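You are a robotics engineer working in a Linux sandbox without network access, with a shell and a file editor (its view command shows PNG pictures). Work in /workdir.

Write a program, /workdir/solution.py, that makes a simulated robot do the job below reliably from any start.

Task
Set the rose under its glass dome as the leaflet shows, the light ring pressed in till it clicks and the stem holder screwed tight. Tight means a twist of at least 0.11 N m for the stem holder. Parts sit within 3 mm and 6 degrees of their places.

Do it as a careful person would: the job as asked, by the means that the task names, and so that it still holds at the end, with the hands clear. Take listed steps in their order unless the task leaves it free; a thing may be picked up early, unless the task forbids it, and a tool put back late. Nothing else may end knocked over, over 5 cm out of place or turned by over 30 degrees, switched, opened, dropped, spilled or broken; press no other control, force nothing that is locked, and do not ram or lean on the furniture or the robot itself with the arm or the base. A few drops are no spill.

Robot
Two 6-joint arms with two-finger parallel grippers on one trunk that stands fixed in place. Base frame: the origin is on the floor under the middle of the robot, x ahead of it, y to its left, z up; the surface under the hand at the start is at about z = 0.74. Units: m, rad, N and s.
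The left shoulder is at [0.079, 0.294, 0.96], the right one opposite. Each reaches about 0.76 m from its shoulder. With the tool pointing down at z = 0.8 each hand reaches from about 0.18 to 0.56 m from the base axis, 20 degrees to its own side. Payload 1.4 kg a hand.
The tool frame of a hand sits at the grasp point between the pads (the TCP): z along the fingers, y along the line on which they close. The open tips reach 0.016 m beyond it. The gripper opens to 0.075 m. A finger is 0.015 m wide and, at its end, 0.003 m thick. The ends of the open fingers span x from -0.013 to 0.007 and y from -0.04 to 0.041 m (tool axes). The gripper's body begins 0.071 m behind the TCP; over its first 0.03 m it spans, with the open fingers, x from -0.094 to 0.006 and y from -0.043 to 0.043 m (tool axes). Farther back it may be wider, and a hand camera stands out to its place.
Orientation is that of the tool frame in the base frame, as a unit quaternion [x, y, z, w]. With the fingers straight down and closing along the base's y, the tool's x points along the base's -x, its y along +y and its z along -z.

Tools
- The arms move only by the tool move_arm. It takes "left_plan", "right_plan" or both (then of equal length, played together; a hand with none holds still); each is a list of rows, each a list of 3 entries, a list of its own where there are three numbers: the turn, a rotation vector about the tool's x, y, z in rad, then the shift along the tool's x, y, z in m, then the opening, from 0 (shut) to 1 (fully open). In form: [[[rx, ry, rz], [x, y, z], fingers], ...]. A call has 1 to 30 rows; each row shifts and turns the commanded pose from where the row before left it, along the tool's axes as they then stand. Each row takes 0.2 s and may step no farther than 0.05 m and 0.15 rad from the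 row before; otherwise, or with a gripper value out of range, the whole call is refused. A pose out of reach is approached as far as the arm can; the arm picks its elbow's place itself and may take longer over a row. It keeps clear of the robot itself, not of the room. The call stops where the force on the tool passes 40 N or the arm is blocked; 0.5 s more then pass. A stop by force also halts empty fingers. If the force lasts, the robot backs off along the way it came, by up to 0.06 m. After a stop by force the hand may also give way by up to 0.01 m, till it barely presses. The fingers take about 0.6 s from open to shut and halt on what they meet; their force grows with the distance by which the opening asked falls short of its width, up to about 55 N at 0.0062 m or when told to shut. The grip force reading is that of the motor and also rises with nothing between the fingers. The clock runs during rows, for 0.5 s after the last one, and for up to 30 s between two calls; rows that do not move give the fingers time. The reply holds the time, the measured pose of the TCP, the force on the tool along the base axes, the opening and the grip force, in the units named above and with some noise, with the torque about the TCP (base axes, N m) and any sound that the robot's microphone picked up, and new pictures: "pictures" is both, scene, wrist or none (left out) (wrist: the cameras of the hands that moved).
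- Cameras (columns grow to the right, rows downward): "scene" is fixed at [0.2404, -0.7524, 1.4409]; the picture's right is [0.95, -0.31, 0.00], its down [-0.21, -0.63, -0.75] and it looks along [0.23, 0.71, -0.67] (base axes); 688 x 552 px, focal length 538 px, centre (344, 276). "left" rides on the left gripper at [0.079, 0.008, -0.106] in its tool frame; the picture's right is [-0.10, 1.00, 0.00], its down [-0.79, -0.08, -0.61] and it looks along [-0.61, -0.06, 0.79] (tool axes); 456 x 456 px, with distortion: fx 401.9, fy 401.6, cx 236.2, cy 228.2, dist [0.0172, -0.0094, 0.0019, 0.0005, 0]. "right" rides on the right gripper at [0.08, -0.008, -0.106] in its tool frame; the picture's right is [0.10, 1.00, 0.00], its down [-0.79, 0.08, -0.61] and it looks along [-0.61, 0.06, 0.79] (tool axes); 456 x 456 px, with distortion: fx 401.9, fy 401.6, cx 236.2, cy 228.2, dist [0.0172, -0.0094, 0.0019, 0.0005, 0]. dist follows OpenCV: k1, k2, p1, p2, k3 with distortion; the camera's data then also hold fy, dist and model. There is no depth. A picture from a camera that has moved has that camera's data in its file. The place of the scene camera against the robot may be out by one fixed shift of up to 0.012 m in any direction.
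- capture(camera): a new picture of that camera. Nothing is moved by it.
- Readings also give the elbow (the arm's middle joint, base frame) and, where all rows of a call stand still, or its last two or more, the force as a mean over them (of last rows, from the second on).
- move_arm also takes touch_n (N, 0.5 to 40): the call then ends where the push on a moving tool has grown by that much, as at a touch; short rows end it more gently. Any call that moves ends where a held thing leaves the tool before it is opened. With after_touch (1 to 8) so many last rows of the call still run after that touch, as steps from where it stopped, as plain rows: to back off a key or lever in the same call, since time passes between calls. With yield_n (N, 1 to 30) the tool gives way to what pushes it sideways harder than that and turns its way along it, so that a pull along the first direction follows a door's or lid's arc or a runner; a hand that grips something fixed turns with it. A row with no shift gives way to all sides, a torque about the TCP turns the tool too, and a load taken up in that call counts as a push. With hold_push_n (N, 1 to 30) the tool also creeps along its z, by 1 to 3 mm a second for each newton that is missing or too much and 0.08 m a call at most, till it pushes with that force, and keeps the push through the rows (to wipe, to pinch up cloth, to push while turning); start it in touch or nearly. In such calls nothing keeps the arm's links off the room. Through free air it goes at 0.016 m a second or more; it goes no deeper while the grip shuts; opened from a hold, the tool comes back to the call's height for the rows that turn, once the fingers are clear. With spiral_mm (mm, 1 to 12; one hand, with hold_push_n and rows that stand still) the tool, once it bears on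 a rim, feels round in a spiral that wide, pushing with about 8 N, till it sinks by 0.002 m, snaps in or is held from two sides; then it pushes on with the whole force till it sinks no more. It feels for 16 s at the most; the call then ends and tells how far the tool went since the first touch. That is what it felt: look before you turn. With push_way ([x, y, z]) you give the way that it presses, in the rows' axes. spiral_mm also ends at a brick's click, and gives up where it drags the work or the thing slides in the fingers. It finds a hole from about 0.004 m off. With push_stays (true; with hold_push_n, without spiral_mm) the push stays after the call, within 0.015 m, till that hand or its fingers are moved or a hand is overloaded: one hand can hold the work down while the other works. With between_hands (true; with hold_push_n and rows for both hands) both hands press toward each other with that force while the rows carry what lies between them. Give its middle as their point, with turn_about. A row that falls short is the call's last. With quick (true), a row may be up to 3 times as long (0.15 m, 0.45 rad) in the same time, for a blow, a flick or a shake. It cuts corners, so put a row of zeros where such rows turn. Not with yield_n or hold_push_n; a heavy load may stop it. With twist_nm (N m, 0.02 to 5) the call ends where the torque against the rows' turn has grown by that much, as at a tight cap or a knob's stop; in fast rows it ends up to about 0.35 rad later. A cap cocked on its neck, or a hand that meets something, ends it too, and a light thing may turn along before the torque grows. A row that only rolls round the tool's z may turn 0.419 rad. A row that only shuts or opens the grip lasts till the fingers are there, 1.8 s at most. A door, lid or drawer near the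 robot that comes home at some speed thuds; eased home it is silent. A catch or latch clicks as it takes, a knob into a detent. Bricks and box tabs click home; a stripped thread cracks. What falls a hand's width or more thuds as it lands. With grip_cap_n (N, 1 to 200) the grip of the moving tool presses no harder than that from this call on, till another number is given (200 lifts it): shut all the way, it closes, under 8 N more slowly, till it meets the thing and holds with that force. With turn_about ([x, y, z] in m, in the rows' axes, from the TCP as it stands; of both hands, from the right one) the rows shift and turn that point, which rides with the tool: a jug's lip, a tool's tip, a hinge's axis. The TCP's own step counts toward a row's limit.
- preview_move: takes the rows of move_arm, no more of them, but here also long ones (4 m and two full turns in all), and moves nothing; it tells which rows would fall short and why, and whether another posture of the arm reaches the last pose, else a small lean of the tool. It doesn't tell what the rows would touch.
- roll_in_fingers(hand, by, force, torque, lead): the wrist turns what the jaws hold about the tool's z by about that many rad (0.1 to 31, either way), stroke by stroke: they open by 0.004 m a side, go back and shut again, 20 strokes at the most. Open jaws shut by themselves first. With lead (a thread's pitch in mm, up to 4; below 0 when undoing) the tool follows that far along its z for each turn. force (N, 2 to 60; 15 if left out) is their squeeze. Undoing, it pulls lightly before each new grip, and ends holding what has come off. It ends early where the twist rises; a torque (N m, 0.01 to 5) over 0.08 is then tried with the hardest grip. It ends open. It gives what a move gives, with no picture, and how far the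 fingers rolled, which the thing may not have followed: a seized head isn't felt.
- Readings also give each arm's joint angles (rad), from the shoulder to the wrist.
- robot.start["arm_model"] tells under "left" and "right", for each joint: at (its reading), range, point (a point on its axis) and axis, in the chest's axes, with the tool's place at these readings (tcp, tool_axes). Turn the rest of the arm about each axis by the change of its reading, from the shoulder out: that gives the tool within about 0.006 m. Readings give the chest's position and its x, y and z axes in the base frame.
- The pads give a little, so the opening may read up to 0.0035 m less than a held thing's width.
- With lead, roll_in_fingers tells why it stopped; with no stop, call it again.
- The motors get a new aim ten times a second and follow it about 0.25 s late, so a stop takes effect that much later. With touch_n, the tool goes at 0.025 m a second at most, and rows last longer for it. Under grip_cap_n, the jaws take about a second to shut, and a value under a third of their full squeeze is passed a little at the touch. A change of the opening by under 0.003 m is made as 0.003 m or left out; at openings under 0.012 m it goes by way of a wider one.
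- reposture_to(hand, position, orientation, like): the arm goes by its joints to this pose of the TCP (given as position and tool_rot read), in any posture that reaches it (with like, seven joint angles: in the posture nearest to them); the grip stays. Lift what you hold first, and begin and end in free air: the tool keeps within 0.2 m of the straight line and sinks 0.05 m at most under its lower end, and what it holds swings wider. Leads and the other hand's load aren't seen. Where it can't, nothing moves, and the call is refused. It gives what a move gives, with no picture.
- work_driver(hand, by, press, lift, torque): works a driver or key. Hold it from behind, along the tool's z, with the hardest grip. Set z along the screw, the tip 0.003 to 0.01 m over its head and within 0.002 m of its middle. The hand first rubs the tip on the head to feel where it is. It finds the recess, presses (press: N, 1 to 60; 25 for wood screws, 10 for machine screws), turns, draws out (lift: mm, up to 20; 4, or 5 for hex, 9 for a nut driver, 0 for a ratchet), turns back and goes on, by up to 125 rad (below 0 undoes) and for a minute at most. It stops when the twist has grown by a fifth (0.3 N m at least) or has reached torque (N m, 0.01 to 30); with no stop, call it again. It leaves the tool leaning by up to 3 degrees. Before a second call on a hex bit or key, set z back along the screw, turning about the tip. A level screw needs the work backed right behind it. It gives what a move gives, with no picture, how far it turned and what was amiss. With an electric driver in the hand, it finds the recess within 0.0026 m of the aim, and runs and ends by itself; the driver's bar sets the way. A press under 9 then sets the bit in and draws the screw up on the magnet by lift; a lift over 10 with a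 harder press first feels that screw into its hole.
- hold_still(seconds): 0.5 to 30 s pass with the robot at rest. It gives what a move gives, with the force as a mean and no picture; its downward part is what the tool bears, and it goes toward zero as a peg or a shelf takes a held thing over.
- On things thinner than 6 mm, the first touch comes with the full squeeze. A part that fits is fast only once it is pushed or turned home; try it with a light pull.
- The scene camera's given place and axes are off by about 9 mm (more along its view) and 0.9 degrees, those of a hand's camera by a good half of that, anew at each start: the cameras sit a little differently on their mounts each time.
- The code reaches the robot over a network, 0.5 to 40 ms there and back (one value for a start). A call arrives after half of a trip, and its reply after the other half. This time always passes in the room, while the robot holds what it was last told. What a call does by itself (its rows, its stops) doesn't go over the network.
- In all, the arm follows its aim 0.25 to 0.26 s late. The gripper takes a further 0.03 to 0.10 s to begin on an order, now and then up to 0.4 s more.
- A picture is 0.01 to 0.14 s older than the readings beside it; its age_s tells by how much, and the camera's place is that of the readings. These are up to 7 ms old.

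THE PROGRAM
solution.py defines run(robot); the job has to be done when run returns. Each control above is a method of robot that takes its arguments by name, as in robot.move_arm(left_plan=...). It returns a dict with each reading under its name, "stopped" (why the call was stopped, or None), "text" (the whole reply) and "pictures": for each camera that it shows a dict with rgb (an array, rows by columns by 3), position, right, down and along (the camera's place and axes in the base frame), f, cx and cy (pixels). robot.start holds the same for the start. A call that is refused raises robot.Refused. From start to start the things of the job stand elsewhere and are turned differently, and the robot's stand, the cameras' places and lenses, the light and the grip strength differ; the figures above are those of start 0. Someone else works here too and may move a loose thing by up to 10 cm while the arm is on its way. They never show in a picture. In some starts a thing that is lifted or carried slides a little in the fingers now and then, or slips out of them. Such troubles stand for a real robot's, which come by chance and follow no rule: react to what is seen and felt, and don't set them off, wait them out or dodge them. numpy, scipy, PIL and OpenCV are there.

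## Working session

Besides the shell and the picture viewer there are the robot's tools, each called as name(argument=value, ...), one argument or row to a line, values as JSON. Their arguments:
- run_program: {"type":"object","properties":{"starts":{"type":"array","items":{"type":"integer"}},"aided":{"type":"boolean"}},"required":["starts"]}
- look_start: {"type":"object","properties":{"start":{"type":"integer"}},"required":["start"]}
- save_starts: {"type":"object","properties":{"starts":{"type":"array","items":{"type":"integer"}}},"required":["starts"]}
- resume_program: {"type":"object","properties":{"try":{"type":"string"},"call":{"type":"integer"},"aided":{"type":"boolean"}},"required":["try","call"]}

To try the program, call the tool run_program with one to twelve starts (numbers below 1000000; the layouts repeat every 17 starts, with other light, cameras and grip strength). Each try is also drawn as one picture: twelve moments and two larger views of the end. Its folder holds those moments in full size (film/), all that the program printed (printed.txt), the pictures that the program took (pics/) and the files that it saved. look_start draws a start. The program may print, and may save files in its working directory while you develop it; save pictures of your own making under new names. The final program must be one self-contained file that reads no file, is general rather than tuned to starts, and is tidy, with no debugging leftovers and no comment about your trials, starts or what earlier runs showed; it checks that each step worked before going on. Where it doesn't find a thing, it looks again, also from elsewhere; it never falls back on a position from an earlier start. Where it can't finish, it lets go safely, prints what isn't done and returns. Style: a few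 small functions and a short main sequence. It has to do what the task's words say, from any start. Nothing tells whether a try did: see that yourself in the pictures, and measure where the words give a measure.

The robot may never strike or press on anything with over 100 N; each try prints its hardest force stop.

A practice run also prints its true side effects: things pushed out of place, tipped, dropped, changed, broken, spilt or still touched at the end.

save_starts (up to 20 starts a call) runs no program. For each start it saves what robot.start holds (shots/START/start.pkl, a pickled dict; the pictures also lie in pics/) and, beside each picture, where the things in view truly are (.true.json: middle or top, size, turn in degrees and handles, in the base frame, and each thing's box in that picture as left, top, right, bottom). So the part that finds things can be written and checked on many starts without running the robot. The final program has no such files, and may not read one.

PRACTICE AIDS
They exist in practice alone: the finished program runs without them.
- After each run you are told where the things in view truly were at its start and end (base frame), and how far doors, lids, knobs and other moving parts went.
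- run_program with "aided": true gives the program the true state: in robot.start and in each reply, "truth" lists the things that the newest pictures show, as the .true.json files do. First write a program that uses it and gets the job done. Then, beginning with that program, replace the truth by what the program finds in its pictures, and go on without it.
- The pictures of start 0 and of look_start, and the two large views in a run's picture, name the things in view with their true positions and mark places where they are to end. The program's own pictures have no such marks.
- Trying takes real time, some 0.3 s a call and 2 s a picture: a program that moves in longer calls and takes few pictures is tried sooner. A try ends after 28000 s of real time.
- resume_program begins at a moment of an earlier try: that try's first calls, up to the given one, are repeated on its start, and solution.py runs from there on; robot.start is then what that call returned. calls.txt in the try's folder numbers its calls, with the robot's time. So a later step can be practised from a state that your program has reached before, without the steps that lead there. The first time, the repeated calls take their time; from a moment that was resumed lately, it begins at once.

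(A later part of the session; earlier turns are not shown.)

```bash
cd /workdir && cat src/g_bench.py src/h_plan.py
```

```text
# ---------------------------------------------------------------- looking and moving about

PARKED = np.array([0.6, -0.3, 0.4, -0.1, 0, 0])

# Tool poses of the first look round: outward turn of the arm, reach, height, tilt and roll.
STATIONS = [(15, 0.25, 0.98, 5, 0), (15, 0.37, 0.98, 15, -35), (0, 0.44, 0.98, 15, -35), (-15, 0.44, 0.98, 15, -35),
            (0, 0.44, 0.98, 15, 35), (0, 0.37, 0.98, 5, 35), (-15, 0.25, 0.98, 15, 70), (-15, 0.25, 0.98, 5, 105),
            (-30, 0.37, 0.95, 15, 35), (-60, 0.25, 0.98, 15, 70), (0, 0.37, 0.98, 5, -105), (30, 0.25, 0.95, 5, -105)]


def station(hand, outward, reach, height, tilt, roll):
    return hand.solve(at(*shoulder(hand.side)[:2], height) @ rz(radians(outward) * hand.side) @ at(reach)
                      @ pointing(radians(roll) * hand.side, radians(tilt)))[0]


def parked(hand):
    return PARKED * (hand.side, 1, 1, 1, 1, 1)


def postures_facing(hand, target, distances):
    """Joint readings at which a hand's camera has a point in sight, ahead of the fingers."""
    yaw, tilt, side, distance = combinations(around(15), radians(np.arange(-20, 51, 10)), radians([-20, 0, 20]), distances)
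    facing = pointing(yaw, tilt) @ rx(side) @ CAMERA[hand.name]
    facing[:, :3, 3] = target
    q, room = hand.solve(facing @ at(0, 0.17 * distance, -distance) @ inv(CAMERA[hand.name]))
    return q[room > 0.08], distance[room > 0.08]


def gaps(hand, q, width, obstacles):
    """The free space round the fingers, and round the rest of an arm, at some joint readings."""
    centres, radii = hand.balls(q, width)
    free, height = obstacles.distance(centres), centres[..., 2] - TABLE
    free[..., :20] += 0.003
    height[..., :4] += 0.005
    gap = np.minimum(free, height) - radii
    return gap[..., :20].min(-1), gap[..., 20:].min(-1)


def gap_to_arm(hand, points, radii=0):
    """The free space between an arm as it stands and each of some sets of points or balls."""
    centres, own = hand.balls(hand.q, hand.width)
    return ((cdist(points.reshape(-1, 3), centres) - own).min(1).reshape(points.shape[:-1]) - radii).min(-1)


def least_gap(hand, q, obstacles):
    return np.minimum(np.minimum(*gaps(hand, q, hand.width, obstacles)),
                      gap_to_arm(hand.other, *hand.balls(q, hand.width)) - 0.015)


def calibrate_hand(hand, views):
    """Calibrate a hand on the plinth, from some views and from more that it takes high above the table."""
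    for view in views[1::3]:
        sight_fingers(view)
    calibrate([hand], [])
    plinth = make_things()["plinth"]
    for view in views:
        view.place()
        track(view, plinth, [], 20)
    for _ in range(3):
        q, distance = postures_facing(hand, plinth.pose[:3, 3] if plinth.places else (0.5, 0, TABLE),
                                      np.arange(0.25, 0.5, 0.03))
        centres, radii = hand.balls(q, STROKE)
        high = ((centres[..., 2] - radii).min(1) > 0.925) & (norm(centres[..., :2], axis=-1).max(1) < 0.66)
        high &= (centres[:, :36, 0].min(1) > 0.17) & (q[:, 2] < 0.7)
        q, distance = q[high], distance[high]
        chosen, weighted = [distance.argmin()], q * (2, 1, 1, 1.5, 1.5, 1)
        for _ in range(5):
            chosen.append((cdist(weighted, weighted[chosen]).min(1) - 6 * distance).argmax())
        views += [hand.look_from(posture) for posture in sorted(q[chosen], key=lambda posture: posture[5])]
        sighted = [view for view in views[-6:] if track(view, plinth, [], 20)]
        if len(sighted) >= 4:
            calibrate([hand], [plinth.place])
            misses = [hand.camera(s.q) @ s.seen[:, 3] - plinth.pose[:, 3] for s in plinth.place.sightings]
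            if np.percentile(norm(misses, axis=1), 70) < 0.005:
                return
            plinth.place.sightings, hand.trim[:9] = [], 0
    raise Trouble(f"the {hand.name} camera did not get a steady sight of the plinth")


class Bench:
    """Both hands, and all that is known about the table."""

    def __init__(self, robot):
        left, right = self.hands = Hand(robot, "left"), Hand(robot, "right")
        left.other, right.other = right, left
        self.things = make_things()
        self.plinth, self.top, self.clutter = self.things["plinth"], None, None

    def survey(self):
        """Look over the table with each hand, calibrate both and map what stands there."""
        views = []
        for hand in self.hands:
            hand.other.follow([parked(hand.other)])
            own = [hand.look_from(station(hand, *where)) for where in STATIONS]
            calibrate_hand(hand, own)
            views += own
        for view in views:
            view.place()
        self.top = table_top(views)
        for view in views:
            self.study(view)
        calibrate(self.hands, [thing.place for thing in self.known()])
        for view in views:
            view.place()
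        self.clutter = clutter_heights(views, self.solids(), self.top)

    def known(self, *without):
        return [thing for thing in self.things.values() if thing.known and thing not in without]

    def solids(self, *without):
        """All known things that no hand holds, and their stands."""
        return ([solid for thing in self.known(*without) if thing.carrier not in self.hands for solid in thing.solids()]
                + [solid for thing in self.known() for solid in thing.stand_solids()])

    def obstacles(self, *without):
        return Obstacles(self.clutter, self.solids(*without))

    def study(self, view):
        """Bring the places of all loose things up to date; the plate stands with its face to the front."""
        for thing in self.things.values():
            if not thing.carrier:
                track(view, thing, self.known(thing))
        for place in self.things["plate"].places:
            if place.spot[:2, 1] @ backwards(self.top) < 0:
                place.spot = place.spot @ rz(np.pi)
        view.solids = self.solids()

    def travel(self, hand, goal):
        """Take an arm to some joint readings, rising and drawing back as far as things in the way ask for."""
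        def corners(q):
            T = hand.frames(q)[6]
            up, back = combinations((0.03, 0.07, 0.12, 0.16), (0, 0.07, 0.14))
            raised, room = hand.solve(at(-back * np.cos(q[0]), -back * np.sin(q[0]), up) @ T)
            folded = [np.clip(q + np.multiply(k, (0, -1, 0.5, 0, 0, 0)), LOWEST + 0.1, HIGHEST - 0.1) for k in (0.3, 0.7)]
            return np.vstack([q, raised[room > 0.03], folded, np.r_[q[0], PARKED[1:]], np.r_[q[0], -0.3, -0.1, -0.1, 0, 0]])

        def way(start, end, count):
            q = np.linspace(*np.broadcast_arrays(start, end), count)
            if not heavy:
                return q, 0
            tools = hand.frames(q)[6]
            upright = rz(heading((tools @ hand.load.offset)[..., :3, 0])) @ inv(hand.load.offset)
            upright[..., :3, 3] = tools[..., :3, 3]
            q, room = hand.solve(upright)
            return q, (room < 0.02).any(0)

        def cost(start, end, count):
            q, barred = way(start, end, count)
            gap, strain = least_gap(hand, q, obstacles) - barred, 0
            if hand.load:
                T = hand.frames(q)[6] @ hand.load.offset
                points = apply(T, hand.load.corners[::len(hand.load.corners) // 100 + 1])
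                gap = np.minimum(gap, np.minimum(obstacles.distance(points), points[..., 2] - TABLE).min(-1))
                strain = (T[..., 2, 3] - TABLE).mean(0) * 6
            danger = np.maximum(1 - gap / 0.035, 0) ** 3 + 3 * (gap < 0.004)
            return norm((end - start) * (1, 1, 1, 0.6, 0.5, 0.3), axis=-1) + 4 * danger.max(0) + 8 * danger.mean(0) + strain, gap.min(0)

        obstacles, first, last, heavy = self.obstacles(), corners(hand.q), corners(goal), hand.load and hand.load.name in HEAVY
        (out, _), (over, gap), (down, _) = cost(hand.q, first, 8), cost(first[:, None], last, 30), cost(last, goal, 8)
        i, j = np.unravel_index((0.4 * out[:, None] + over + 0.4 * down).argmin(), over.shape)
        if gap[i, j] <= 0:
            raise Trouble(f"no free way for the {hand.name} arm")
        for start, end in pairwise([hand.q] + [first[i]] * int(i > 0) + [last[j]] + [goal] * int(j > 0)):
            hand.follow(way(start, end, 2 + int(heavy and np.abs(end - start).sum() / 0.1 or 0))[0][1:], 0.02 if hand.load else 0.035)

    def park(self, hand):
        if np.abs(hand.q - parked(hand)).max() > 0.1:
            self.travel(hand, parked(hand))
        if not hand.load and hand.opening < 1:
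            hand.open(STROKE)

    def viewpoint(self, hand, target, distance, shun=(), elevation=0.8):
        """Joint readings with a free sight of a point, from another side than the cameras at `shun`."""
        obstacles, (q, far) = self.obstacles(), postures_facing(hand, target, distance + np.arange(0, 0.2, 0.035))
        cameras = hand.camera(q)
        way = (cameras[:, :3, 3] - target) / norm(cameras[:, :3, 3] - target, axis=1, keepdims=True)
        sight = target + way[:, None] * np.linspace(0.05, distance, 12)[:, None]
        score = 60 * (np.minimum(gap_to_arm(hand.other, sight), 0.025) + np.minimum(obstacles.distance(sight).min(1), 0.01)) - 4 * far
        score -= np.abs(np.arcsin(way[:, 2]) - elevation) + 0.1 * np.abs(q[:, 4:]).sum(1) + 0.7 * np.abs(cameras[:, 2, 0])
        for eye in shun:
            score -= 2.5 * (way @ (eye - target) / norm(eye - target)) ** 4
        free = (least_gap(hand, q, obstacles) > 0.03) & (gap_to_arm(hand.other, *hand.balls(q, hand.width)) > 0.075)
        if not free.any():
            raise Trouble(f"no viewpoint for the {hand.name} camera")
        return q[free][score[free].argmax()]

    def look_at(self, hand, target, distance=0.24, **wishes):
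        self.travel(hand, self.viewpoint(hand, target, distance, **wishes))
        return hand.look()

    def find(self, thing):
        """Search the table for a thing, from changing sides, beginning where it was last seen."""
        spots = GROUND[25::50, 25::50][self.top[25::50, 25::50] > 0]
        spots = spots[cdist(spots, [shoulder(1)[:2], shoulder(-1)[:2]]).min(1) < 0.72]
        last, eyes = thing.last_seen[:2, 3], []
        for k, spot in enumerate([last] * 3 + sorted(spots, key=lambda spot: norm(spot - last))):
            if thing.known:
                return
            spot = thing.pose[:2, 3] if thing.places and k % 3 else spot
            hand = self.hands[int(spot[1] < 0.15 * (-1) ** k)]
            with suppress(Trouble):
                self.park(hand.other)
                view = self.look_at(hand, np.r_[spot, TABLE], 0.27, shun=eyes[-3:], elevation=1.0)
                eyes.append(view.pose[:3, 3])
                self.study(view)
        if not thing.known:
            raise Trouble(f"the {thing.name} is nowhere to be seen")


# ---------------------------------------------------------------- choosing grips and ways

class Grip:
    """A tool pose on a part: the pads close on its axis at a height, from a yaw and with a tilt,
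    and the tips reach `depth` beyond it; it may be rolled, or set off along and across the yaw (mm and degrees)."""

    def __init__(self, height, width, opening, yaw, tilt, merit=1.0, depth=5, roll=0, offset=(0, 0)):
        self.pose = (rz(radians(yaw)) @ at(*np.divide((*offset, height), 1000)) @ pointing(0, radians(tilt))
                     @ rz(radians(roll)) @ at(-0.002, 0, depth / 1000 - 0.016))
        self.width, self.opening, self.merit = width / 1000, opening / 1000, merit


class Handling:
    """How a part is handled: the turn in degrees that leaves it the same, the squeeze, its seat on
    the plinth, the heights above that (mm) at which it is lined up, and its grips."""

    def __init__(self, period, force, seat, stages, grips, drop=0.0):
        self.drop = drop
        self.tilt = 4 if period == 180 else 2
        self.turns, self.force, self.seat, self.grips = rz(around(period)), force, seat, grips
        *self.stages, self.entry, self.proud = np.array(stages) / 1000
        self.lift = max(self.stages[0], 0.03)
        self.stages = [height for height in self.stages if height < 0.1]


def easy(tilt, best=10):
    return 1 - abs(tilt - best) / 120


TILTS = (-15, 0, 15, 25, 35, 42, 47, 52)
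HEAVY, SOFT = ("plinth", "dome"), ("moss", "rose")
HANDLING = {
    "plinth": Handling(360, 55, None, (30, 0, 0),
                       [Grip(44, 5, 30, yaw, tilt, easy(2 * tilt, 0)) for yaw in range(0, 360, 20) for tilt in (0, 15, 30, 42, 52)]),
    "ring": Handling(15, 15, at(z=0.024), (42, 4, 1), [Grip(10, 58, 75, 0, tilt, easy(tilt)) for tilt in TILTS]),
    "moss": Handling(15, 4, at(z=0.024), (43, 29, 0), [Grip(19, 38, 56, 0, tilt, easy(tilt)) for tilt in TILTS]),
    "holder": Handling(15, 30, at(z=0.048), (22, 5, 4),
                       [Grip(25, 13.5, 36, 0, tilt, 0.5 if tilt else 1) for tilt in (0, 30, -33, -40, 48, 55, 62, 70, 85, 105)]
                       + [Grip(6, 25.8, 44, 0, tilt, 0.45) for tilt in (-70, -90, -105, -125, 125, 140, 150)]
                       + [Grip(6, 25.8, 46, 0, 140, 0.15, roll=roll) for roll in (-30, 30)]
                       + [Grip(17, 34, 50, 0, tilt, 0.15, 3, roll) for tilt in (95, 110) for roll in (-90, 90)]),
    "sprig": Handling(180, 8, at(z=0.059), (20, 8, 0),
                      [Grip(17.5, 4.5, 13, yaw, tilt, easy(tilt, 43), offset=(0, side))
                       for yaw in range(0, 180, 20) for tilt in (43, 52) for side in (-8.4, 8.4)]
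                      + [Grip(13, 20.5, 42, yaw, tilt, 0.1) for yaw in range(0, 180, 45) for tilt in (0, 25)], drop=0.016),
    "rose": Handling(15, 4, at(z=0.060), (38, 20, 0),
                     [Grip(62, 40, 62, 0, tilt, easy(abs(tilt), 62)) for tilt in (-110, -90, -70, -55, -45, 50, 56, 62, 68, 74, 90, 110, 130)]),
    "dome": Handling(15, 55, at(z=0.021), (152, 64, 18, 8, 0),
                     [Grip(158, 21, 50, 0, tilt, easy(tilt, 50), 6 + tilt / 10) for tilt in (20, 30, 40, 50, 60, 70)]),
    "plate": Handling(360, 15, at(0, -0.056, 0.029), (24, 7, 0),
                      [Grip(19, 40, 54, 90, tilt) for tilt in (48, 54)]
                      + [Grip(21, 3, 10, yaw, -47, 0.5, offset=(13, 0)) for yaw in (0, 180)])}
STEEPEST = {"holder": 0.1, "sprig": 0.8}  # the most that a grip may be tilted to seat these parts
FLANGE_GRIP = Grip(9, 25.8, 50, 0, 0)


def ease(hand, thing, poses, grip, obstacles):
    """How well a hand can hold a thing at and above some poses, for each of its turns: 0 to 1."""
    handling = HANDLING[thing.name]
    tools = poses[..., None, :, :] @ handling.turns @ grip.pose
    score = np.maximum(1 - np.abs(tools[..., 2, 1]) * (1.8 if thing.name == "rose" else 3.5), 0)
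    for height in (0, handling.lift):
        q, room = hand.solve(at(z=height) @ tools[score > 0])
        marks = np.clip((room - 0.02) / 0.3, 0, 1) * (1 - 0.12 * np.abs(q[:, 4:]).sum(1))
        fingers, rest = gaps(hand, q[marks > 0], grip.opening, obstacles)
        fingers += 0.01 * (thing.name == "plate")  # its grips clear the dome by less than the map can tell
        marks[marks > 0] *= np.clip(fingers / 0.008, 0, 1) ** 0.7 * np.clip((rest - 0.002) / 0.025, 0, 1) ** 0.7
        score[score > 0] = np.minimum(score[score > 0], marks)
    return score


def access(bench, thing, *without):
    """How well a thing could be taken with the best grip, if some others were out of the way."""
    obstacles = bench.obstacles(thing, *without)
    return max(grip.merit * ease(hand, thing, thing.pose, grip, obstacles).max()
               for hand in bench.hands for grip in HANDLING[thing.name].grips)


def free_spots(bench, thing, step):
    """Spots on the table where a thing fits, and how roomy they are: 0 to 1."""
    bare = (bench.obstacles(thing).layers[0] == 0) & (bench.top > 0)
    spare = cv2.distanceTransform(bare.astype(np.uint8), cv2.DIST_L2, 5)[::step, ::step] * CELL - thing.radius
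    spots = GROUND[::step, ::step]
    reach = np.minimum(*[norm(spots - shoulder(side)[:2], axis=-1) for side in (1, -1)])
    good = (spare > 0.008) & (reach < 0.58) & (np.abs(spots[..., 1]) < 0.45)
    return at(*spots[good].T, TABLE), np.minimum(spare[good] / 0.03, 1)


def stopovers(bench, thing):
    """Where a thing can be put down on its way: the pose it is let go in, the one it ends in, and their merit."""
    if thing.stand:
        home = (thing.place.spot @ thing.place.rest[0])[None]
        return home, home, np.ones(1)
    spots, merit = free_spots(bench, thing, 9)
    best = np.argsort(0.5 * norm(spots[:, :2, 3] - (0.38, 0), axis=1) - merit)[:80:2]
    let_go, ends, merits = [], [], []
    for rest, period in thing.rests:
        tipped = thing.name == "holder" and not period
        for yaw in radians(np.arange(0, 360 if tipped else max(period, 1), 30)):
            ends.append(spots[best] @ rz(yaw) @ rest)
            let_go.append(ends[-1] @ at(z=0.0034) @ ry(0.26) if tipped else ends[-1])
            merits.append(merit[best])
    return np.concatenate(let_go), np.concatenate(ends), np.concatenate(merits)


def plan(bench, thing, goals):
    """The next move of a thing towards any of some poses, by way of the table if need be.

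    Gives the hand, the grip, the poses at which the thing is taken and let go, and whether that is a goal.
    """
    handling, obstacles = HANDLING[thing.name], bench.obstacles(thing)
    if thing.carrier in bench.hands:
        options, taking = [(thing.carrier, thing.grip)], np.ones((1, 1))
    else:
        options = [(hand, grip) for hand in bench.hands for grip in handling.grips]
        taking = np.array([grip.merit * ease(hand, thing, thing.pose, grip, obstacles) for hand, grip in options])

    def seating(options):
        return np.array([ease(hand, thing, goals, grip, obstacles).max(-1) * (np.pi - lean(grip.pose) < STEEPEST.get(thing.name, 4))
                         for hand, grip in options])

    targets, worth = goals, seating(options)
    if (taking.max(1) * worth.max(1)).max() < 0.06 and not thing.stand:
        let_go, ends, merit = stopovers(bench, thing)
        everyone = [(hand, grip) for hand in bench.hands for grip in handling.grips]
        putting = np.array([ease(hand, thing, let_go, grip, obstacles).max(-1) for hand, grip in everyone]) * merit
        picking = np.array([ease(hand, thing, ends, grip, obstacles).max(-1) * grip.merit for hand, grip in everyone])
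        onward = last = seating(everyone).max(1)
        for _ in range(2):
            value = putting * 0.15 * (picking * onward[:, None]).max(0)
            onward = np.maximum(last, value.max(1))
        targets, worth = np.concatenate([goals, let_go]), np.c_[worth, value[[everyone.index(o) for o in options]]]
    total = taking.max(1)[:, None] * worth
    if not total.any():
        raise Trouble(f"no way to move the {thing.name}")
    k, target = np.unravel_index(total.argmax(), total.shape)
    hand, grip = options[k]
    landing = targets[target] @ handling.turns[ease(hand, thing, targets[target], grip, obstacles).argmax()]
    return hand, grip, thing.pose @ handling.turns[taking[k].argmax()], landing, target < len(goals)


ORDER = ["ring", "moss", "holder", "sprig", "rose", "dome", "plate"]


def choose_site(bench):
    """Poses for the plinth at which the hands can best fit all the parts, the nearer the better."""
    plinth, (spots, merit) = bench.plinth, free_spots(bench, bench.plinth, 5)
    spots, merit = np.concatenate([[at(*plinth.pose[:3, 3])], spots]), np.r_[1, merit]
    farther = cdist(spots[:, :2, 3], [shoulder(1)[:2], shoulder(-1)[:2]]).max(1)
    merit *= np.exp(-2 * norm(spots[:, :3, 3] - plinth.pose[:3, 3], axis=1) - 7 * np.maximum(farther - 0.48, 0))
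    yaws = heading(plinth.pose[:3, 0]) + around(15)
    score = merit[:, None] * (0.85 + 0.15 * np.cos(around(15)))
    for name in ("holder", "plate", "dome", "rose", "ring", "moss"):
        best = np.argsort(-score.max(1))[:400 if name == "holder" else 60]
        spots, score, part, handling = spots[best], score[best], bench.things[name], HANDLING[name]
        obstacles = bench.obstacles(plinth, *[bench.things[other] for other in ORDER[:ORDER.index(name) + 1]])
        seats = spots[:, None] @ rz(yaws if name == "plate" else yaws[:1]) @ handling.seat
        marks = 0
        for hand in bench.hands:
            for grip in handling.grips[:1 if name == "holder" else None]:
                taking = grip.merit * ease(hand, part, part.pose, grip, obstacles).max()
                if name == "holder":
                    marks = np.maximum(marks, ease(hand, part, seats, grip, obstacles).mean(-1) ** 1.5)
                elif taking or name != "plate":
                    marks = np.maximum(marks, max(taking, 0.08 * (name != "plate")) * ease(hand, part, seats, grip, obstacles).max(-1))
        score = score * marks
    if not score.any():
        raise Trouble("no room for the plinth within reach")
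    k, yaw = np.nonzero(score > 0.85 * score.max())
    return spots[k] @ rz(yaws[yaw])
```

```bash
cd /workdir && cat src/i_work.py src/j_build.py
```

```text
# ---------------------------------------------------------------- handling the parts

def measure(views, thing, guess, spread, extra=(), behind=(), reaches=(14, 10, 6, 4, 3, 3)):
    """Fit a thing near a guess; the spread is along and about the base's axes. Soft things give in a grip."""
    frame, shaped, give = at(*apply(guess, thing.corners.mean(0))), guess, 0
    if thing.name in SOFT and isinstance(thing.carrier, Hand):
        squeeze = thing.grip.pose @ np.diag([0, 1, 0, 0]) @ inv(thing.grip.pose)
        shaped = guess @ (np.eye(4) + min(thing.carrier.width / thing.grip.width - 1, 0) * squeeze)
        give = 0.05 * inv(frame) @ guess @ squeeze @ inv(guess) @ frame
    shape = [(material, apply(inv(frame) @ shaped, corners)) for material, corners in thing.shape + list(extra)]
    fit = Fit(views, shape, frame, spread, reaches, behind, give)
    fit.pose, fit.drawn = fit.pose @ inv(frame) @ guess, fit.drawn @ inv(frame) @ shaped
    return fit


def check_hold(hand):
    thing = hand.load
    if not -(0.007 if thing.name in SOFT else 0.003) < hand.width - thing.grip.width < 0.003:
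        thing.last_seen, thing.carrier, hand.load = thing.pose, None, None
        raise Trouble(f"the {thing.name} is not in the fingers")


def review_hold(hand):
    """See how a thing lies in the fingers now."""
    check_hold(hand)
    thing, view = hand.load, hand.look()
    tilt = HANDLING[thing.name].tilt
    fit = measure([view], thing, thing.pose, (2, 2, 2, tilt, tilt, 3), reaches=(30, 20, 14, 10, 6, 4, 3, 3))
    note(thing.name + " in hand", view, fit, thing.pose)
    if fit.count > 25 and fit.share > 0.4:
        thing.offset = inv(hand.pose) @ fit.pose


def locate(bench, hand, thing, guess):
    """Make sure of where a thing lies, with the camera of the hand that is over it."""
    view = hand.look()
    stand = [] if thing.carrier else [(material, apply(inv(guess) @ thing.place.spot, corners)) for material, corners in thing.stand]
    fit = measure([view], thing, guess, (5, 5, 2, 0.3, 0.3, 5), stand)
    note(thing.name, view, fit, guess)
    if fit.share < 0.5 or fit.count < 25 or norm((fit.pose - guess) @ np.r_[thing.corners.mean(0), 1]) > 0.012:
        bench.study(view)
        raise Trouble(f"the {thing.name} is not where it was seen")
    return fit.pose


def pick(bench, thing, hand, grip, source):
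    """Come over a thing, make sure of where it is, and lift it."""
    handling = HANDLING[thing.name]
    rise = handling.lift if thing.carrier else 0.03
    bench.park(hand.other)
    hand.open(grip.opening)
    hover = at(z=0.035) @ source @ grip.pose
    bench.travel(hand, hand.solve(hover)[0])
    hand.settle(hover, 0.002)
    source = locate(bench, hand, thing, source)
    hand.slide(at(z=0.02) @ source @ grip.pose)
    hand.lower(source @ grip.pose)
    hand.shut(handling.force)
    offset = inv(hand.pose) @ source
    thing.offset = at(y=-(offset @ grip.pose)[1, 3]) @ offset
    thing.carrier, thing.grip, hand.load = hand, grip, thing
    thing.places = thing.places if thing.stand else []
    note_grip(hand)
    check_hold(hand)
    hand.slide(at(z=rise) @ hand.pose, within=0.003)
    check_hold(hand)


def let_go(hand, rise):
    thing = hand.load
    hand.open(thing.grip.opening)
    thing.last_seen, thing.carrier, hand.load = thing.pose, None, None
    hand.slide(at(z=rise) @ hand.pose, within=0.004)


def set_down(bench, thing, landing):
    """Put what a hand holds on the table."""
    hand = thing.carrier
    bench.park(hand.other)
    bench.travel(hand, hand.solve(at(z=0.025) @ landing @ inv(thing.offset))[0])
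    review_hold(hand)
    hand.slide(at(z=0.012) @ landing @ inv(thing.offset))
    hand.lower(at(z=-0.001) @ landing @ inv(thing.offset), 12 if thing.name in HEAVY else 5)
    rest = min(thing.rests, key=lambda rest: abs(lean(rest[0]) - lean(landing)))
    spot = at(*apply(thing.pose, inv(rest[0])[:3, 3])) @ rz(heading(thing.pose[:3, 2] if rest[0][2, 2] < 0.5 else thing.pose[:3, 0]))
    let_go(hand, 0.035)
    thing.places = thing.places or [Place(spot, rest, 45)]
    bench.study(hand.look())


def put_aside(bench, thing):
    """Put what a hand holds down wherever that is easy."""
    spots, _, merit = stopovers(bench, thing)
    marks = ease(thing.carrier, thing, spots, thing.grip, bench.obstacles(thing)) * merit[:, None]
    if not marks.any():
        raise Trouble(f"no room to put down the {thing.name}")
    k, turned = np.unravel_index(marks.argmax(), marks.shape)
    set_down(bench, thing, spots[k] @ HANDLING[thing.name].turns[turned])


def draw_nearer(bench, thing):
    """Set the shut fingertips, held flat, on a thing that no grip reaches, and slide it towards the arm."""
    hand = min(bench.hands, key=lambda hand: norm(shoulder(hand.side) - thing.pose[:3, 3]))
    body, obstacles = thing.solids()[0], bench.obstacles(thing)
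    inward = heading(shoulder(hand.side) - body.mean(0))
    tools = at(*body[:, :2].mean(0), body[:, 2].max()) @ pointing(inward + np.pi, 1.06) @ rz([-1.5, 1.5]) @ at(-0.002, 0, -0.013)
    q, room = hand.solve(tools)
    ease_of_reach = np.minimum(room, 10 * gaps(hand, q, 0, obstacles)[1])
    if ease_of_reach.max() < 0.02:
        raise Trouble(f"the {thing.name} is out of reach")
    ways = np.array([(np.cos(a), np.sin(a), 0) for a in inward + radians([0, -15, 15, -30, 30, -45, 45])])
    swept = thing.corners[::5] @ thing.pose[:3, :3].T + thing.pose[:3, 3] + ways[:, None, None] * [[[0.025]], [[0.05]], [[0.075]]]
    way = ways[np.minimum(obstacles.distance(swept).min((1, 2)), 0.012).argmax()]
    touch = tools[ease_of_reach.argmax()]
    bench.park(hand.other)
    hand.open(0)
    bench.travel(hand, hand.solve(at(z=0.03) @ touch)[0])
    hand.settle(at(z=0.03) @ touch, 0.002)
    touch = at(*(locate(bench, hand, thing, thing.pose) - thing.pose)[:3, 3]) @ touch
    hand.lower(at(z=-0.008) @ touch, 2.5)
    start = hand.pose
    for k in range(15):
        hand.advance(at(*0.005 * k * way) @ start, at(*0.005 * (k + 1) * way) @ start)
    hand.slide(at(z=0.035) @ hand.pose, within=0.004)
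    thing.last_seen, thing.places = at(*0.07 * way) @ thing.pose, []


def make_reachable(bench, thing):
    """Move the part that keeps the hands from a thing, or else the thing itself."""
    loose = [other for other in bench.known(thing) if other.name in ORDER[:-1] and not other.carrier and access(bench, other) > 0.02]
    blocker = max(loose, key=lambda other: access(bench, thing, other), default=None)
    if not blocker or access(bench, thing, blocker) < 0.03:
        return draw_nearer(bench, thing)
    spots, merit = free_spots(bench, blocker, 5)
    for other, distance in ((thing, 0.25), (bench.plinth, 0.22)):
        merit *= np.minimum(norm(spots[:, :3, 3] - other.pose[:3, 3], axis=1) / distance, 1) ** 3
    best = np.argsort(norm(spots[:, :3, 3] - blocker.pose[:3, 3], axis=1) - merit)[:15]
    set_down(bench, blocker, bring(bench, blocker, spots[best] @ pose(blocker.place.spot[:3, :3], (0, 0, 0)) @ blocker.place.rest[0]))


def bring(bench, thing, goals):
    """Get a thing into a hand that can take it to one of some poses; gives that pose."""
    for _ in range(10):
        bench.find(thing)
        if thing.carrier not in bench.hands and access(bench, thing) < 0.02:
            log("unreachable", thing.name)
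            make_reachable(bench, thing)
            continue
        hand, grip, source, landing, final = plan(bench, thing, goals)
        log("plan", thing.name, hand.name, HANDLING[thing.name].grips.index(grip), np.degrees(np.pi - lean(grip.pose)).round(), landing[:2, 3], final)
        if not hand.load:
            pick(bench, thing, hand, grip, source)
        elif final:
            return landing
        else:
            set_down(bench, thing, landing)
    raise Trouble(f"the {thing.name} could not be brought near")
# ---------------------------------------------------------------- building on the plinth

def sight_plinth(bench, view):
    """Fit the plinth in a view, with the ring and the holder once they are in and as long as they are plain to see."""
    plinth, things = bench.plinth, bench.things
    marks = [things[name] for name in ("ring", "holder") if sits(bench, things[name])][:1 if things["sprig"].carrier is plinth else 2]
    built = [(material, apply(mark.offset, corners)) for mark in marks for material, corners in mark.shape]
    hiding = [solid for thing in bench.known(*marks, things["dome"]) if thing.carrier for solid in thing.solids()
              if thing.name != "moss" or len(marks) < 2]
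    fit = measure([view], plinth, plinth.pose, (4, 4, 2, 0.3, 0.3, 3), built, hiding)
    note("plinth", view, fit, plinth.pose)
    return fit.pose if fit.count * fit.share > 22 else None


def sight_part(bench, part, hand, wanted):
    """Measure a part on or over the plinth in so many views that show the plinth too.

    The first is the hand's own; the other hand's camera goes round for more.
    """
    plinth, views, eyes = bench.plinth, [], []
    for looker in [hand] + [hand.other] * 4:
        if looker is not hand:
            target = (apply(part.pose, (0, 0, 0.01)) + apply(plinth.pose, (0, 0, 0.03))) / 2
            bench.travel(looker, bench.viewpoint(looker, target, 0.27 if part.name == "dome" else 0.22, eyes, 0.55))
        view = looker.look()
        seen = sight_plinth(bench, view)
        if seen is not None or looker is not hand:
            eyes.append(view.pose[:3, 3])
        if seen is not None:
            if looker is hand:
                plinth.place.spot = seen
            view.pose = plinth.pose @ inv(seen) @ view.pose
            views.append(view)
        if len(views) == wanted:
            break
    if len(views) < wanted:
        bench.study(view)
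        raise Trouble("the plinth is not where it was seen")
    tilt = HANDLING[part.name].tilt if part.carrier is hand or part.name == "rose" else 0.05
    fit = max((measure(views, part, at(*depth * views[0].pose[:3, 2]) @ part.pose, (3, 3, 3, tilt, tilt, 3))
               for depth in (0, -0.005, 0.005)), key=lambda fit: fit.count)
    for view in views: note(part.name + " part", view, fit, part.pose)
    if fit.count < 25 or fit.count * fit.share < 12:
        if part.carrier is plinth:
            part.last_seen, part.carrier, part.places = part.pose, None, []
        raise Trouble(f"the {part.name} is not where it should be")
    part.offset = inv(part.carrier.pose) @ fit.pose


def line_up(bench, hand, above):
    """Work off the arm's sideways play, which the readings miss, if the hand's camera sees the plinth.

    `above` is the tool's pose as seen from the plinth.
    """
    for _ in range(8):
        view = hand.look()
        seen, across = sight_plinth(bench, view), view.pose[:3, 0] * (1, 1, 0)
        if seen is None:
            return
        shift = across * (across @ apply(seen - bench.plinth.pose, (0, 0, 0.05)))
        bench.plinth.place.spot = at(*shift) @ bench.plinth.place.spot
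        miss = (bench.plinth.pose @ above - hand.pose)[:3, 3]
        log("line", miss * 1e3)
        if norm(miss[:2]) < 0.0007:
            return
        hand.shift(0.7 * miss)


PROBES = np.array([(0, 0), (1.5, 0), (-0.8, 1.3), (-0.8, -1.3), (0.9, 1.6), (-1.8, 0), (0.9, -1.6)]) / 1000


def seat(bench, part, goal):
    """Line up what a hand holds and lower it to a pose on the plinth; where it catches, try a little aside."""
    hand, handling = part.carrier, HANDLING[part.name]

    def above(height):
        return at(z=height) @ bench.plinth.pose @ goal @ inv(part.offset)

    bench.park(hand.other)
    bench.travel(hand, hand.solve(above(handling.lift))[0])
    review_hold(hand)
    hand.slide(above(handling.lift), within=0.002)
    for height in handling.stages:
        hand.lower(above(height))
        hand.play([])
        sight_part(bench, part, hand, 2)
        log("miss", mm(inv(bench.plinth.pose @ goal) @ part.pose), true_rel(part.name))
        hand.settle(above(height), 0.002)
    for x, y in PROBES:
        left = hand.lower(at(x, y) @ above(0), 4, handling.entry)
        if 0.003 < left < handling.entry - 0.005:
            left = hand.lower(at(x, y) @ above(0), 4, 1)
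        log("down", x, y, mm(inv(bench.plinth.pose @ goal) @ part.pose), hand.force)
        if left < max(handling.proud + 0.0035, handling.entry / 3):
            return
        hand.slide(at(x, y) @ above(handling.entry + 0.007), within=0.002)
    raise Trouble(f"the {part.name} did not go in")


def leave(bench, part):
    """Count what a hand holds as part of the plinth."""
    part.carrier.load, part.offset, part.carrier = None, inv(bench.plinth.pose) @ part.pose, bench.plinth


def sits(bench, part, proud=0.0):
    """Whether a part is in its seat, or at most so far above it."""
    if part.carrier is not bench.plinth:
        return False
    miss = min(inv(HANDLING[part.name].seat @ HANDLING[part.name].turns) @ part.offset, key=lambda T: -T[0, 0])
    return (norm(miss[:2, 3]) < 0.0025 and miss[2, 3] < proud + 0.002 and lean(miss) < radians(5)
            and abs(heading(miss[:3, 0])) < radians(5 if len(HANDLING[part.name].turns) < 3 else 8))


def press_ring(bench, hand):
    """Push the ring home with the two fingertips."""
    ring, tool = bench.things["ring"], pose(hand.pose[:3, :3], (0, 0, 0))
    tips = apply(tool, FINGERTIP)
    weights = np.exp(-(tips[:, 2] - tips[:, 2].min()) / 0.001)
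    touch = at(*apply(bench.plinth.pose, (0, 0, 0.038)) - (*weights @ tips[:, :2] / weights.sum(), tips[:, 2].min())) @ tool
    hand.open(0.046)
    hand.settle(at(z=0.02) @ touch, 0.002)
    hand.lower(at(z=0.003) @ touch)
    hand.heard.clear()
    while not hand.heard and hand.force[2] < 34 and hand.pose[2, 3] > touch[2, 3] - 0.012:
        hand.shift(np.r_[0.2 * (touch - hand.pose)[:2, 3], -0.001])
        trace(hand, touch, 0.001)
    log("press", hand.heard, hand.force, (hand.pose - touch)[:3, 3] * 1e3)
    clicked = bool(hand.heard)
    hand.slide(at(z=0.03) @ touch, within=0.004)
    if not clicked:
        raise Trouble("the ring did not click")
    ring.offset = HANDLING["ring"].seat


def stroke(bench, hand):
    """The longest clockwise run of turns through which a hand can take the holder on its stud."""
    holder, handling = bench.things["holder"], HANDLING["holder"]
    axis = at(*(bench.plinth.pose @ handling.seat)[:3, 3])
    free = np.tile(ease(hand, holder, axis, FLANGE_GRIP, bench.obstacles(holder)) > 0.1, 2)
    run = max(np.split(np.arange(len(free)), np.flatnonzero(np.diff(free)) + 1), key=lambda run: free[run].sum())
    if free[run].sum() < 5:
        raise Trouble("no room to turn the holder")
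    return radians(15 * run[::-1])


def twist(hand, centre, angles, idle):
    """Turn what the fingers hold clockwise about an upright axis; tells whether it has come tight.

    `idle` gathers the torques that are read while it runs freely.
    """
    def step(angle):
        nonlocal tool
        last, tool = tool, at(*centre) @ rz(angle) @ at(*-centre) @ tool
        hand.advance(last, at(*0.5 * (last - hand.pose)[:2, 3]) @ tool)
        return hand.reply[hand.name + "_wrist_torque"][2]

    tool = hand.pose
    for angle in np.diff(angles):
        idle.append(step(angle))
        if idle[-1] > np.median(idle) + 0.13:
            more = [step(-0.04) for _ in range(3)]
            log("rise", idle[-1], more, np.median(idle))
            if np.mean(more) > np.median(idle) + 0.16:
                return True
    return False


def screw_holder(bench, hand):
    """Screw the holder down by its flange, stroke by stroke, until the twist rises."""
    holder, angles, idle = bench.things["holder"], stroke(bench, hand), [0.03] * 5
    for _ in range(int(40 / np.ptp(angles)) + 2):
        now = heading((hand.pose @ inv(FLANGE_GRIP.pose))[:3, 0])
        now += 2 * np.pi * np.round((angles.mean() - now) / (2 * np.pi))
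        hand.open(FLANGE_GRIP.opening)
        hand.follow(hand.solve(at(*holder.pose[:3, 3] + (0, 0, 0.012)) @ rz(np.linspace(now, angles[0], 10)) @ FLANGE_GRIP.pose)[0])
        sight_part(bench, holder, hand, 1)
        hand.lower(at(*holder.pose[:3, 3]) @ rz(angles[0]) @ FLANGE_GRIP.pose)
        hand.shut(40)
        if not sits(bench, holder, 0.001):
            hand.lower(at(z=-0.006) @ hand.pose, 3, 1)
        tight = twist(hand, holder.pose[:3, 3], angles, idle)
        log("stroke", np.round(np.array(idle[-len(angles) + 1:]) * 100).astype(int), mm(holder.offset)[:3], true_rel("holder"))
        if tight:
            hand.open(FLANGE_GRIP.opening)
            hand.slide(at(z=0.035) @ hand.pose, within=0.004)
            bench.study(hand.look())
            sight_part(bench, holder, hand, 1)
            return
    raise Trouble("the holder does not come tight")


def install(bench, part):
    """Put a part in its seat, make it fast and check it."""
    handling = HANDLING[part.name]
    if not sits(bench, part, handling.proud):
        goal = inv(bench.plinth.pose) @ bring(bench, part, bench.plinth.pose[None] @ handling.seat)
        hand = part.fitter = part.carrier
        if part.name == "holder":
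            angles = stroke(bench, hand)
            goal = inv(bench.plinth.pose) @ at(*(bench.plinth.pose @ goal)[:3, 3]) @ rz(angles[0])
        seat(bench, part, goal)
        leave(bench, part)
        part.offset = goal if part.name != 'holder' else at(*part.offset[:3, 3])
        if part.name == "holder":
            bench.park(hand.other)
            twist(hand, part.pose[:3, 3], angles, [0.03] * 5)
        else:
            hand.open(part.grip.opening)
            hand.slide(at(z=0.03) @ hand.pose, within=0.004)
            if part.name != "ring":
                sight_part(bench, part, hand, 2)
    if part.name == "ring":
        press_ring(bench, part.fitter)
    if part.name == "holder":
        screw_holder(bench, part.fitter)
    log("SAT", part.name, mm(inv(handling.seat) @ part.offset), sits(bench, part), true_rel(part.name))
    if not sits(bench, part):
        raise Trouble(f"the {part.name} does not sit right")


def move_plinth(bench, plinth):
    """Stand the plinth where the hands can reach all its seats."""
    bench.find(plinth)
    sites = choose_site(bench)
    if np.abs(inv(plinth.pose) @ sites - np.eye(4)).max((1, 2)).min() > 0.01 or plinth.carrier:
        set_down(bench, plinth, bring(bench, plinth, sites))


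def back_off(bench):
    """After a step that went wrong: see what the hands still hold, and lift them clear."""
    for hand in bench.hands:
        with suppress(Trouble):
            if hand.load:
                check_hold(hand)
        with suppress(Trouble):
            if not hand.load:
                hand.open(max(hand.width + 0.012, 0.04))
            if hand.load or least_gap(hand, hand.q, bench.obstacles()) < 0.02:
                hand.slide(at(z=0.03) @ hand.pose, within=0.005)


def persist(bench, step, thing):
    """Try a step until it has worked; if it keeps failing, with a fresh grip."""
    for attempt in range(8):
        try:
            for hand in bench.hands:
                if hand.load and (hand.load is not thing or attempt % 3 == 2):
                    put_aside(bench, hand.load)
            return step(bench, thing)
        except Trouble as trouble:
            print(f"Trying again: {trouble}")
            log("AGAIN", trouble)
            back_off(bench)
    raise Trouble(f"the {thing.name} could not be put in its place")


def clear_away(bench):
    """End with empty hands, clear of the work."""
    for hand in bench.hands:
        with suppress(Trouble):
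            if hand.load:
                put_aside(bench, hand.load)
        with suppress(Trouble):
            bench.park(hand)
```

```bash
cd /workdir && cat dev/hook.py dev/full.py dev/exp13.py dev/show.py dev/off.py; cat s r t l; cat sub.py
```

```text
# ================================================================ DEV ONLY
import pickle, time, os, sys, traceback
np.set_printoptions(precision=2, suppress=True, linewidth=200)
_log = open("log.txt", "a")
_print = print
def print(*a, **k):
    if "file" in k: _print(*a, **k)
TRUE = dict(plinth='marble plinth', dome='glass dome', ring='light ring', moss='moss cushion', sprig='leaf sprig', rose='rose head', holder='stem holder', plate='name plate')
class Spy:
    """Counts calls, remembers truth."""
    def __init__(s, robot, n=0):
        s.r, s.n, s.start, s.truth = robot, n, robot.start, {}
        s.take(robot.start)
    def take(s, o):
        for t in o.get("truth") or []: s.truth[t["name"]] = t
        s.clock = o.get("clock", getattr(s, "clock", 0))
    def __getattr__(s, k):
        f = getattr(s.r, k)
        def g(**a):
            s.n += 1
            o = f(**a); s.take(o); s.last = o
            if k != "capture":
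                extra = {x: o[x] for x in o if "sound" in x or "heard" in x}
                if o.get("stopped") or extra or "short" in o["text"]: log("!!", k, o.get("stopped"), extra, [l[:160] for l in o["text"].split("\n") if "short" in l])
            return o
        return g
SPY = [None]
def log(*a):
    print(f"[{SPY[0].n} {SPY[0].clock:.0f}s]", *a, file=_log, flush=True)
def mm(T):
    v = step_of(T); return np.r_[v[:3] * 1e3, np.degrees(v[3:])].round(1)
def keep(view, tag, **more):
    o = view.hand.other
    pickle.dump(dict(name=view.hand.name, q=view.q, width=view.width, trim=view.hand.trim.copy(), pose=view.pose, other=(o.q, o.width), other_trim=o.trim.copy(),
                     picture=SPY[0].last["pictures"][view.hand.name], truth=dict(SPY[0].truth), **more), open(f"{tag}.pkl", "wb"))
_look = Hand.look
def look(self):
    v = _look(self); v.n = SPY[0].n; keep(v, f"v{v.n:04d}"); return v
Hand.look = look
def freeze(bench, tag):
    """Pickle the bench as plain state (classes by name)."""
    class P(pickle.Pickler):
        def persistent_id(s, o):
            if isinstance(o, Spy): return "robot"
            if isinstance(o, type) and globals().get(o.__name__) is o: return o.__name__
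    with open(f"{tag}.bench", "wb") as f: P(f).dump((bench, SPY[0].n, SPY[0].truth))
    log("frozen", tag)
def thaw(path, robot):
    class U(pickle.Unpickler):
        def persistent_load(s, k): return robot if k == "robot" else globals()[k]
    with open(path, "rb") as f: bench, n, truth = U(f).load()
    if robot is not None: robot.n, robot.truth = n, truth
    for name, new in make_things().items():
        old = bench.things[name]
        for p in old.places: p.rest = new.rests[[r is p.rest for r in old.rests].index(True)]
        old.__dict__.update({k: v for k, v in new.__dict__.items() if k not in old.__dict__ or k in ("shape", "rests", "stand", "corners", "radius")})
    for h in bench.hands: h.__dict__.setdefault('heard', [])
    return bench
def report(bench):
    T = SPY[0].truth; line = ""
    for n, th in bench.things.items():
        if not th.known: line += f" {n}:NONE"; continue
        t = T.get(TRUE.get(n, n)); c = apply(th.pose, (0, 0, {"rose": .0425, "holder": .017}.get(n, 0)))
        line += f" {n[:6]}:" + ("%d,%d" % tuple(((c[:2] - t["centre"][:2]) * 1e3).round()) if t else "?")
        if th.places: line += "(%d/%d)" % (th.place.belief, sorted([0] + [p.belief for p in th.places])[-2])
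    log(line)
def note(what, view, fit, guess):
    d = np.r_[(fit.pose[:3, 3] - guess[:3, 3]) * 1e3, mm(fit.pose @ inv(guess))[3:]].round(1)
    log(f"  v{view.n} {view.hand.name[0]} {what}: {d} n={fit.count} s={fit.share:.2f} w={fit.whole:.2f}")
    pickle.dump((fit.drawn, view.pose), open(f"f{view.n:04d}_{what.split()[0]}.pkl", "wb"))
def note_grip(hand):
    log("  grip", hand.load.name, "w %.1f" % (hand.width * 1e3), "F", hand.reply[hand.name + "_gripper_force"], "off", mm(hand.load.offset @ hand.load.grip.pose))
_trace = open("trace.txt", "a")
def trace(hand, T, step):
    print(SPY[0].n, "%.1f" % (step * 1e3), ((hand.pose[:3, 3] - T[:3, 3]) * 1e3).round(1), mm(hand.pose @ inv(T))[3:], np.array(hand.reply.get(hand.name + "_mean force", hand.force)).round(1), file=_trace, flush=True)
def true_rel(name):
    """Truth of a part in the plinth's frame."""
    T = SPY[0].truth
    if TRUE[name] not in T: return None
    p, t = T["marble plinth"], T[TRUE[name]]
    c = apply(inv(at(*p["centre"][:2], TABLE) @ rz(radians(p["yaw"]))), np.array(t["centre"])) * 1e3
    return "T:%.0f,%.0f y%d t%s z%d-%d" % (c[0], c[1], (t["yaw"] - p["yaw"]) % 360, t.get("tilt"), *np.round((np.array(t.get("foot_top_z", [0, 0])) - TABLE) * 1e3))
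def begin(robot, runs, tag):
    """The frozen bench that belongs to the moment at which a try was resumed."""
    robot = SPY[0] = Spy(robot); s = os.getcwd().split("start")[-1]
    bench = thaw(f"/workdir/runs/{runs}_start{s}/{tag}.bench", robot)
    for p in bench.things["plate"].places:
        if p.spot[:2, 1] @ backwards(bench.top) < 0: p.spot = p.spot @ rz(np.pi)
    return bench

def steps(bench, names):
    try:
        for name in names:
            persist(bench, move_plinth if name == "plinth" else install, bench.things[name]); freeze(bench, name)
    except Trouble as e: log("TROUBLE", e)
    except Exception: log(traceback.format_exc())
def run(robot):
    robot = SPY[0] = Spy(robot); bench = Bench(robot)
    try:
        bench.survey(); report(bench)
        for th in bench.things.values(): bench.find(th)
        freeze(bench, "survey")
        steps(bench, ["plinth"] + ORDER)
        clear_away(bench)
    except Trouble as e: log("TROUBLE", e)
    except Exception: log(traceback.format_exc())
    robot.capture(camera="scene"); log("END", *[f"{n}={true_rel(n)}" for n in ORDER])


def run(robot):
    bench = begin(robot, "029", "holder"); part = bench.things["sprig"]; handling = HANDLING["sprig"]
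    def find(thing):
        if not thing.known: raise RuntimeError("lost")
    Bench.find = lambda self, thing: find(thing)
    def state(tag):
        log(tag, "w %.1f" % (hand.width * 1e3), "rel", rel().round(1), "f", (F[:3, :3].T @ hand.force).round(1))
    try:
        for off in [(0, 0), (0, 0), (0, 1), (1, 0)]:
            goal = at(z=-0.016) @ inv(bench.plinth.pose) @ bring(bench, part, at(z=0.016) @ bench.plinth.pose[None] @ handling.seat)
            hand = part.carrier
            above = lambda height: at(z=height) @ bench.plinth.pose @ goal @ inv(part.offset)
            bench.park(hand.other)
            bench.travel(hand, hand.solve(above(0.04))[0]); review_hold(hand); hand.slide(above(0.04), within=0.002)
            F = rz(heading(hand.pose[:3, 1]) - np.pi / 2)
            rel = lambda: (F.T @ (hand.pose - above(0)))[:3, 3] * 1e3
            log("TRIAL", off, np.degrees(np.pi - lean(part.grip.pose)).round(), hand.width, true_rel(part.name))
            hand.lower(above(0.036)); hand.play([]); sight_part(bench, part, hand, 2)
            log("miss", mm(inv(bench.plinth.pose @ goal) @ part.pose), true_rel(part.name))
            hand.settle(above(0.036), 0.002)
            D = at(*(F[:2, :2] @ off) / 1000)
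            hand.lower(D @ above(0.026))
            line_up(bench, hand, inv(bench.plinth.pose) @ D @ above(0.026))
            left = hand.lower(D @ above(0.016), 3, 1); state("peck")
            hand.look(); log("seen", true_rel(part.name))
            if left > 0.002:
                hand.slide(above(0.04), within=0.003); put_aside(bench, part); log("ASIDE", true_rel(part.name)); continue
            leave(bench, part); part.offset = goal
            hand.open(part.grip.opening); hand.slide(at(z=0.03) @ hand.pose, within=0.004)
            hand.look(); log("RESULT", true_rel(part.name))
            sight_part(bench, part, hand, 2)
            bring(bench, part, at(z=0.016) @ bench.plinth.pose[None] @ handling.seat); put_aside(bench, part)
    except Exception: log(traceback.format_exc()[-400:])
"""show.py run n[:what] ... -> tmp/a.png with the fitted outlines"""
exec(open('/workdir/dev/off.py').read())
run=sys.argv[1]; ims=[]; things=make_things(); args=sys.argv[2:]; half,k,cols=120,1.4,4
if args[0].startswith('@'): half,k,cols=eval(args.pop(0)[1:])
for a in args:
    n,*what=a.split(':'); v=kept(f'/workdir/runs/{run}/v{int(n):04d}.pkl'); draw=[]; c=(228,228)
    for w in what:
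        bare=w.endswith('-'); w=w.rstrip('-')
        T,v.pose=pickle.load(open(f'/workdir/runs/{run}/f{int(n):04d}_{w}.pkl','rb'))
        if not bare: draw+=overlay(v,T,things[w].shape)
        c=np.round(v.project(apply(T,things[w].corners.mean(0)))).astype(int)
    ims.append(crop(v,c,half if what else 228,k if what else k*half/228,draw))
save('/workdir/tmp/a.png',sheet(ims,cols))
"""Offline helpers: exec the sources, rebuild kept views."""
import sys,glob,pickle,time; sys.path.insert(0,'/workdir')
exec(''.join(open(f).read() for f in sorted(glob.glob('/workdir/src/*.py'))))
from tools import load,truth,save,sheet,zoom
np.set_printoptions(precision=2,suppress=True,linewidth=180)
class FakeRobot:
    def __init__(s,start=0): s.start=load(start%17)
def pair(r):
    H={n:Hand(r,n) for n in('left','right')}; H['left'].other,H['right'].other=H['right'],H['left']; return H
def kept(path,hands=None,trim=True):
    o=pickle.load(open(path,'rb'))
    hands=hands or pair(FakeRobot()); h=hands[o['name']]
    h.other.q,h.other.width=o.get('other',(np.array([.6*h.other.side,-.3,.4,-.1,0,0]),.075))
    if trim and 'other_trim' in o: h.other.trim=o['other_trim'].copy()
    h.q,h.width=o['q'],o['width']
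    if trim: h.trim=o['trim'].copy()
    v=View(h,o['picture']); v.raw=o['picture']['rgb']; v.truth=o['truth']; v.o=o
    return v
def mm(T):
    v=step_of(T); return np.r_[v[:3]*1e3,np.degrees(v[3:])]
def crop(v,centre,half,k,draw=(),flip=True):
    """Zoomed crop round a world point; draw: list of (pixels, colour)."""
    c=np.round(v.project(np.array(centre,float))).astype(int) if len(centre)==3 else np.array(centre)
    M=np.array([[k,0,-(c[0]-half)*k],[0,k,-(c[1]-half)*k]],float)
    im=cv2.warpAffine(v.raw,M,(int(2*half*k),int(2*half*k)),flags=cv2.INTER_CUBIC)
    for uv,col in draw:
        for p in np.atleast_2d(uv)@M[:,:2].T+M[:,2]:
            if np.abs(p).max()<5000: cv2.circle(im,(int(round(p[0])),int(round(p[1]))),1,col,-1 if k>3 else 0)
    return np.ascontiguousarray(im[::-1,::-1]) if flip else im
def overlay(v,T,shape,reach=3):
    pts,n,tg,ok,_=match_shape(v,T,shape,reach); uv=v.project(apply(T,pts))
    return [(uv[ok],(0,255,255)),(uv[~ok],(255,0,255))]
def survey(s,run='007'):
    d=f'/workdir/runs/{run}_start{s}'; T,start=pickle.load(open(d+'/truth.pkl','rb')); trims,place=pickle.load(open(d+'/trim.pkl','rb'))
    r=FakeRobot(); r.start=start; hands=pair(r)
    for n in hands: hands[n].trim=trims[n]
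    fs=[f for p in ('sl','cl','sr','cr') for f in sorted(glob.glob(d+f'/{p}[0-9].pkl'))]
    return [kept(f,hands,False) for f in fs],T,np.r_[np.array(place[:2])-T['marble plinth']['centre'][:2],0]
def best_views(vs,P,n=3):
    """Views that show the points clear of the fingers, nearest first."""
    out=[]
    for v in vs:
        uv=v.project(P)
        if v.sees(uv).all(): out.append((norm(v.pose[:3,3]-P.mean(0)),v))
    return [v for d,v in sorted(out,key=lambda x:x[0])[:n]]
_h=open('/workdir/dev/hook.py').read()
exec(_h[_h.index('TRUE ='):_h.index('SPY = [None]')]); exec(_h[_h.index('def thaw'):_h.index('def report')])
def views_of(run,bench=None,last=9999):
    """All kept views of a run; with a bench, under its trims."""
    fs=[f for f in sorted(glob.glob(f'/workdir/runs/{run}/v0*.pkl')+glob.glob(f'/workdir/runs/{run}/v[1-9]*.pkl')) if int(f[-8:-4])<=last]; out=[]
    for f in fs:
        H=pair(FakeRobot())
        if bench:
            for h in bench.hands: H[h.name].trim=h.trim
        v=kept(f,H,not bench); v.n=int(f[-8:-4]); out.append(v)
    return out
#!/bin/sh
# usage: ./s run  -> overview of all starts
for d in /workdir/runs/$1*; do echo "== $(basename $d)"; grep -a "AGAIN\|TROUBLE\|END\|Error\|!!\|File " $d/log.txt | grep -av "'snap'\|!! move_arm stopped" | sed 's/array//g; s/np.float64//g; s/[][(),'"'"']//g; s/T://g; s/; the commanded.*//; s/stopped in row [0-9]* //' | tr -s ' ' | cut -c1-${2:-210} | awk '{k=$0; sub(/^[0-9]+ [0-9]+s /,"",k); if(k!=p)print; p=k}'; done
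#!/bin/sh
# usage: ./r RUN_startS from to [width] -> compact log lines between two call numbers
sed 's/array//g; s/np.float64//g; s/[][(),'"'"']//g; s/\. / /g; s/; the commanded.*//' /workdir/runs/$1/log.txt | tr -s ' ' | awk -v a=$2 -v b=$3 '$1>=a && $1<=b && !/^[0-9]+ [0-9]+s !! move_arm stopped/ {$2=""; print}' | cut -c1-${4:-130}
#!/bin/sh
awk -v a=$2 -v b=$3 '$1>=a && $1<=b' /workdir/runs/$1/trace.txt | sed 's/[][]//g' | tr -s ' '
#!/bin/sh
# usage: ./l run [lines]
cat /workdir/runs/$1*/log.txt | sed 's/array//g; s/np.float64//g; s/[][(),'"'"']//g; s/\. / /g' | tr -s ' ' | cut -c1-${3:-200} | tail -${2:-40}
def sub(path, old, new):
    path='/workdir/'+path; s=open(path).read(); assert s.count(old)==1,(path,old,s.count(old)); open(path,'w').write(s.replace(old,new))
def between(path, a, b, new):
    path='/workdir/'+path; s=open(path).read(); i=s.index(a); j=s.index(b,i) if b else len(s); open(path,'w').write(s[:i]+new+s[j:])
```

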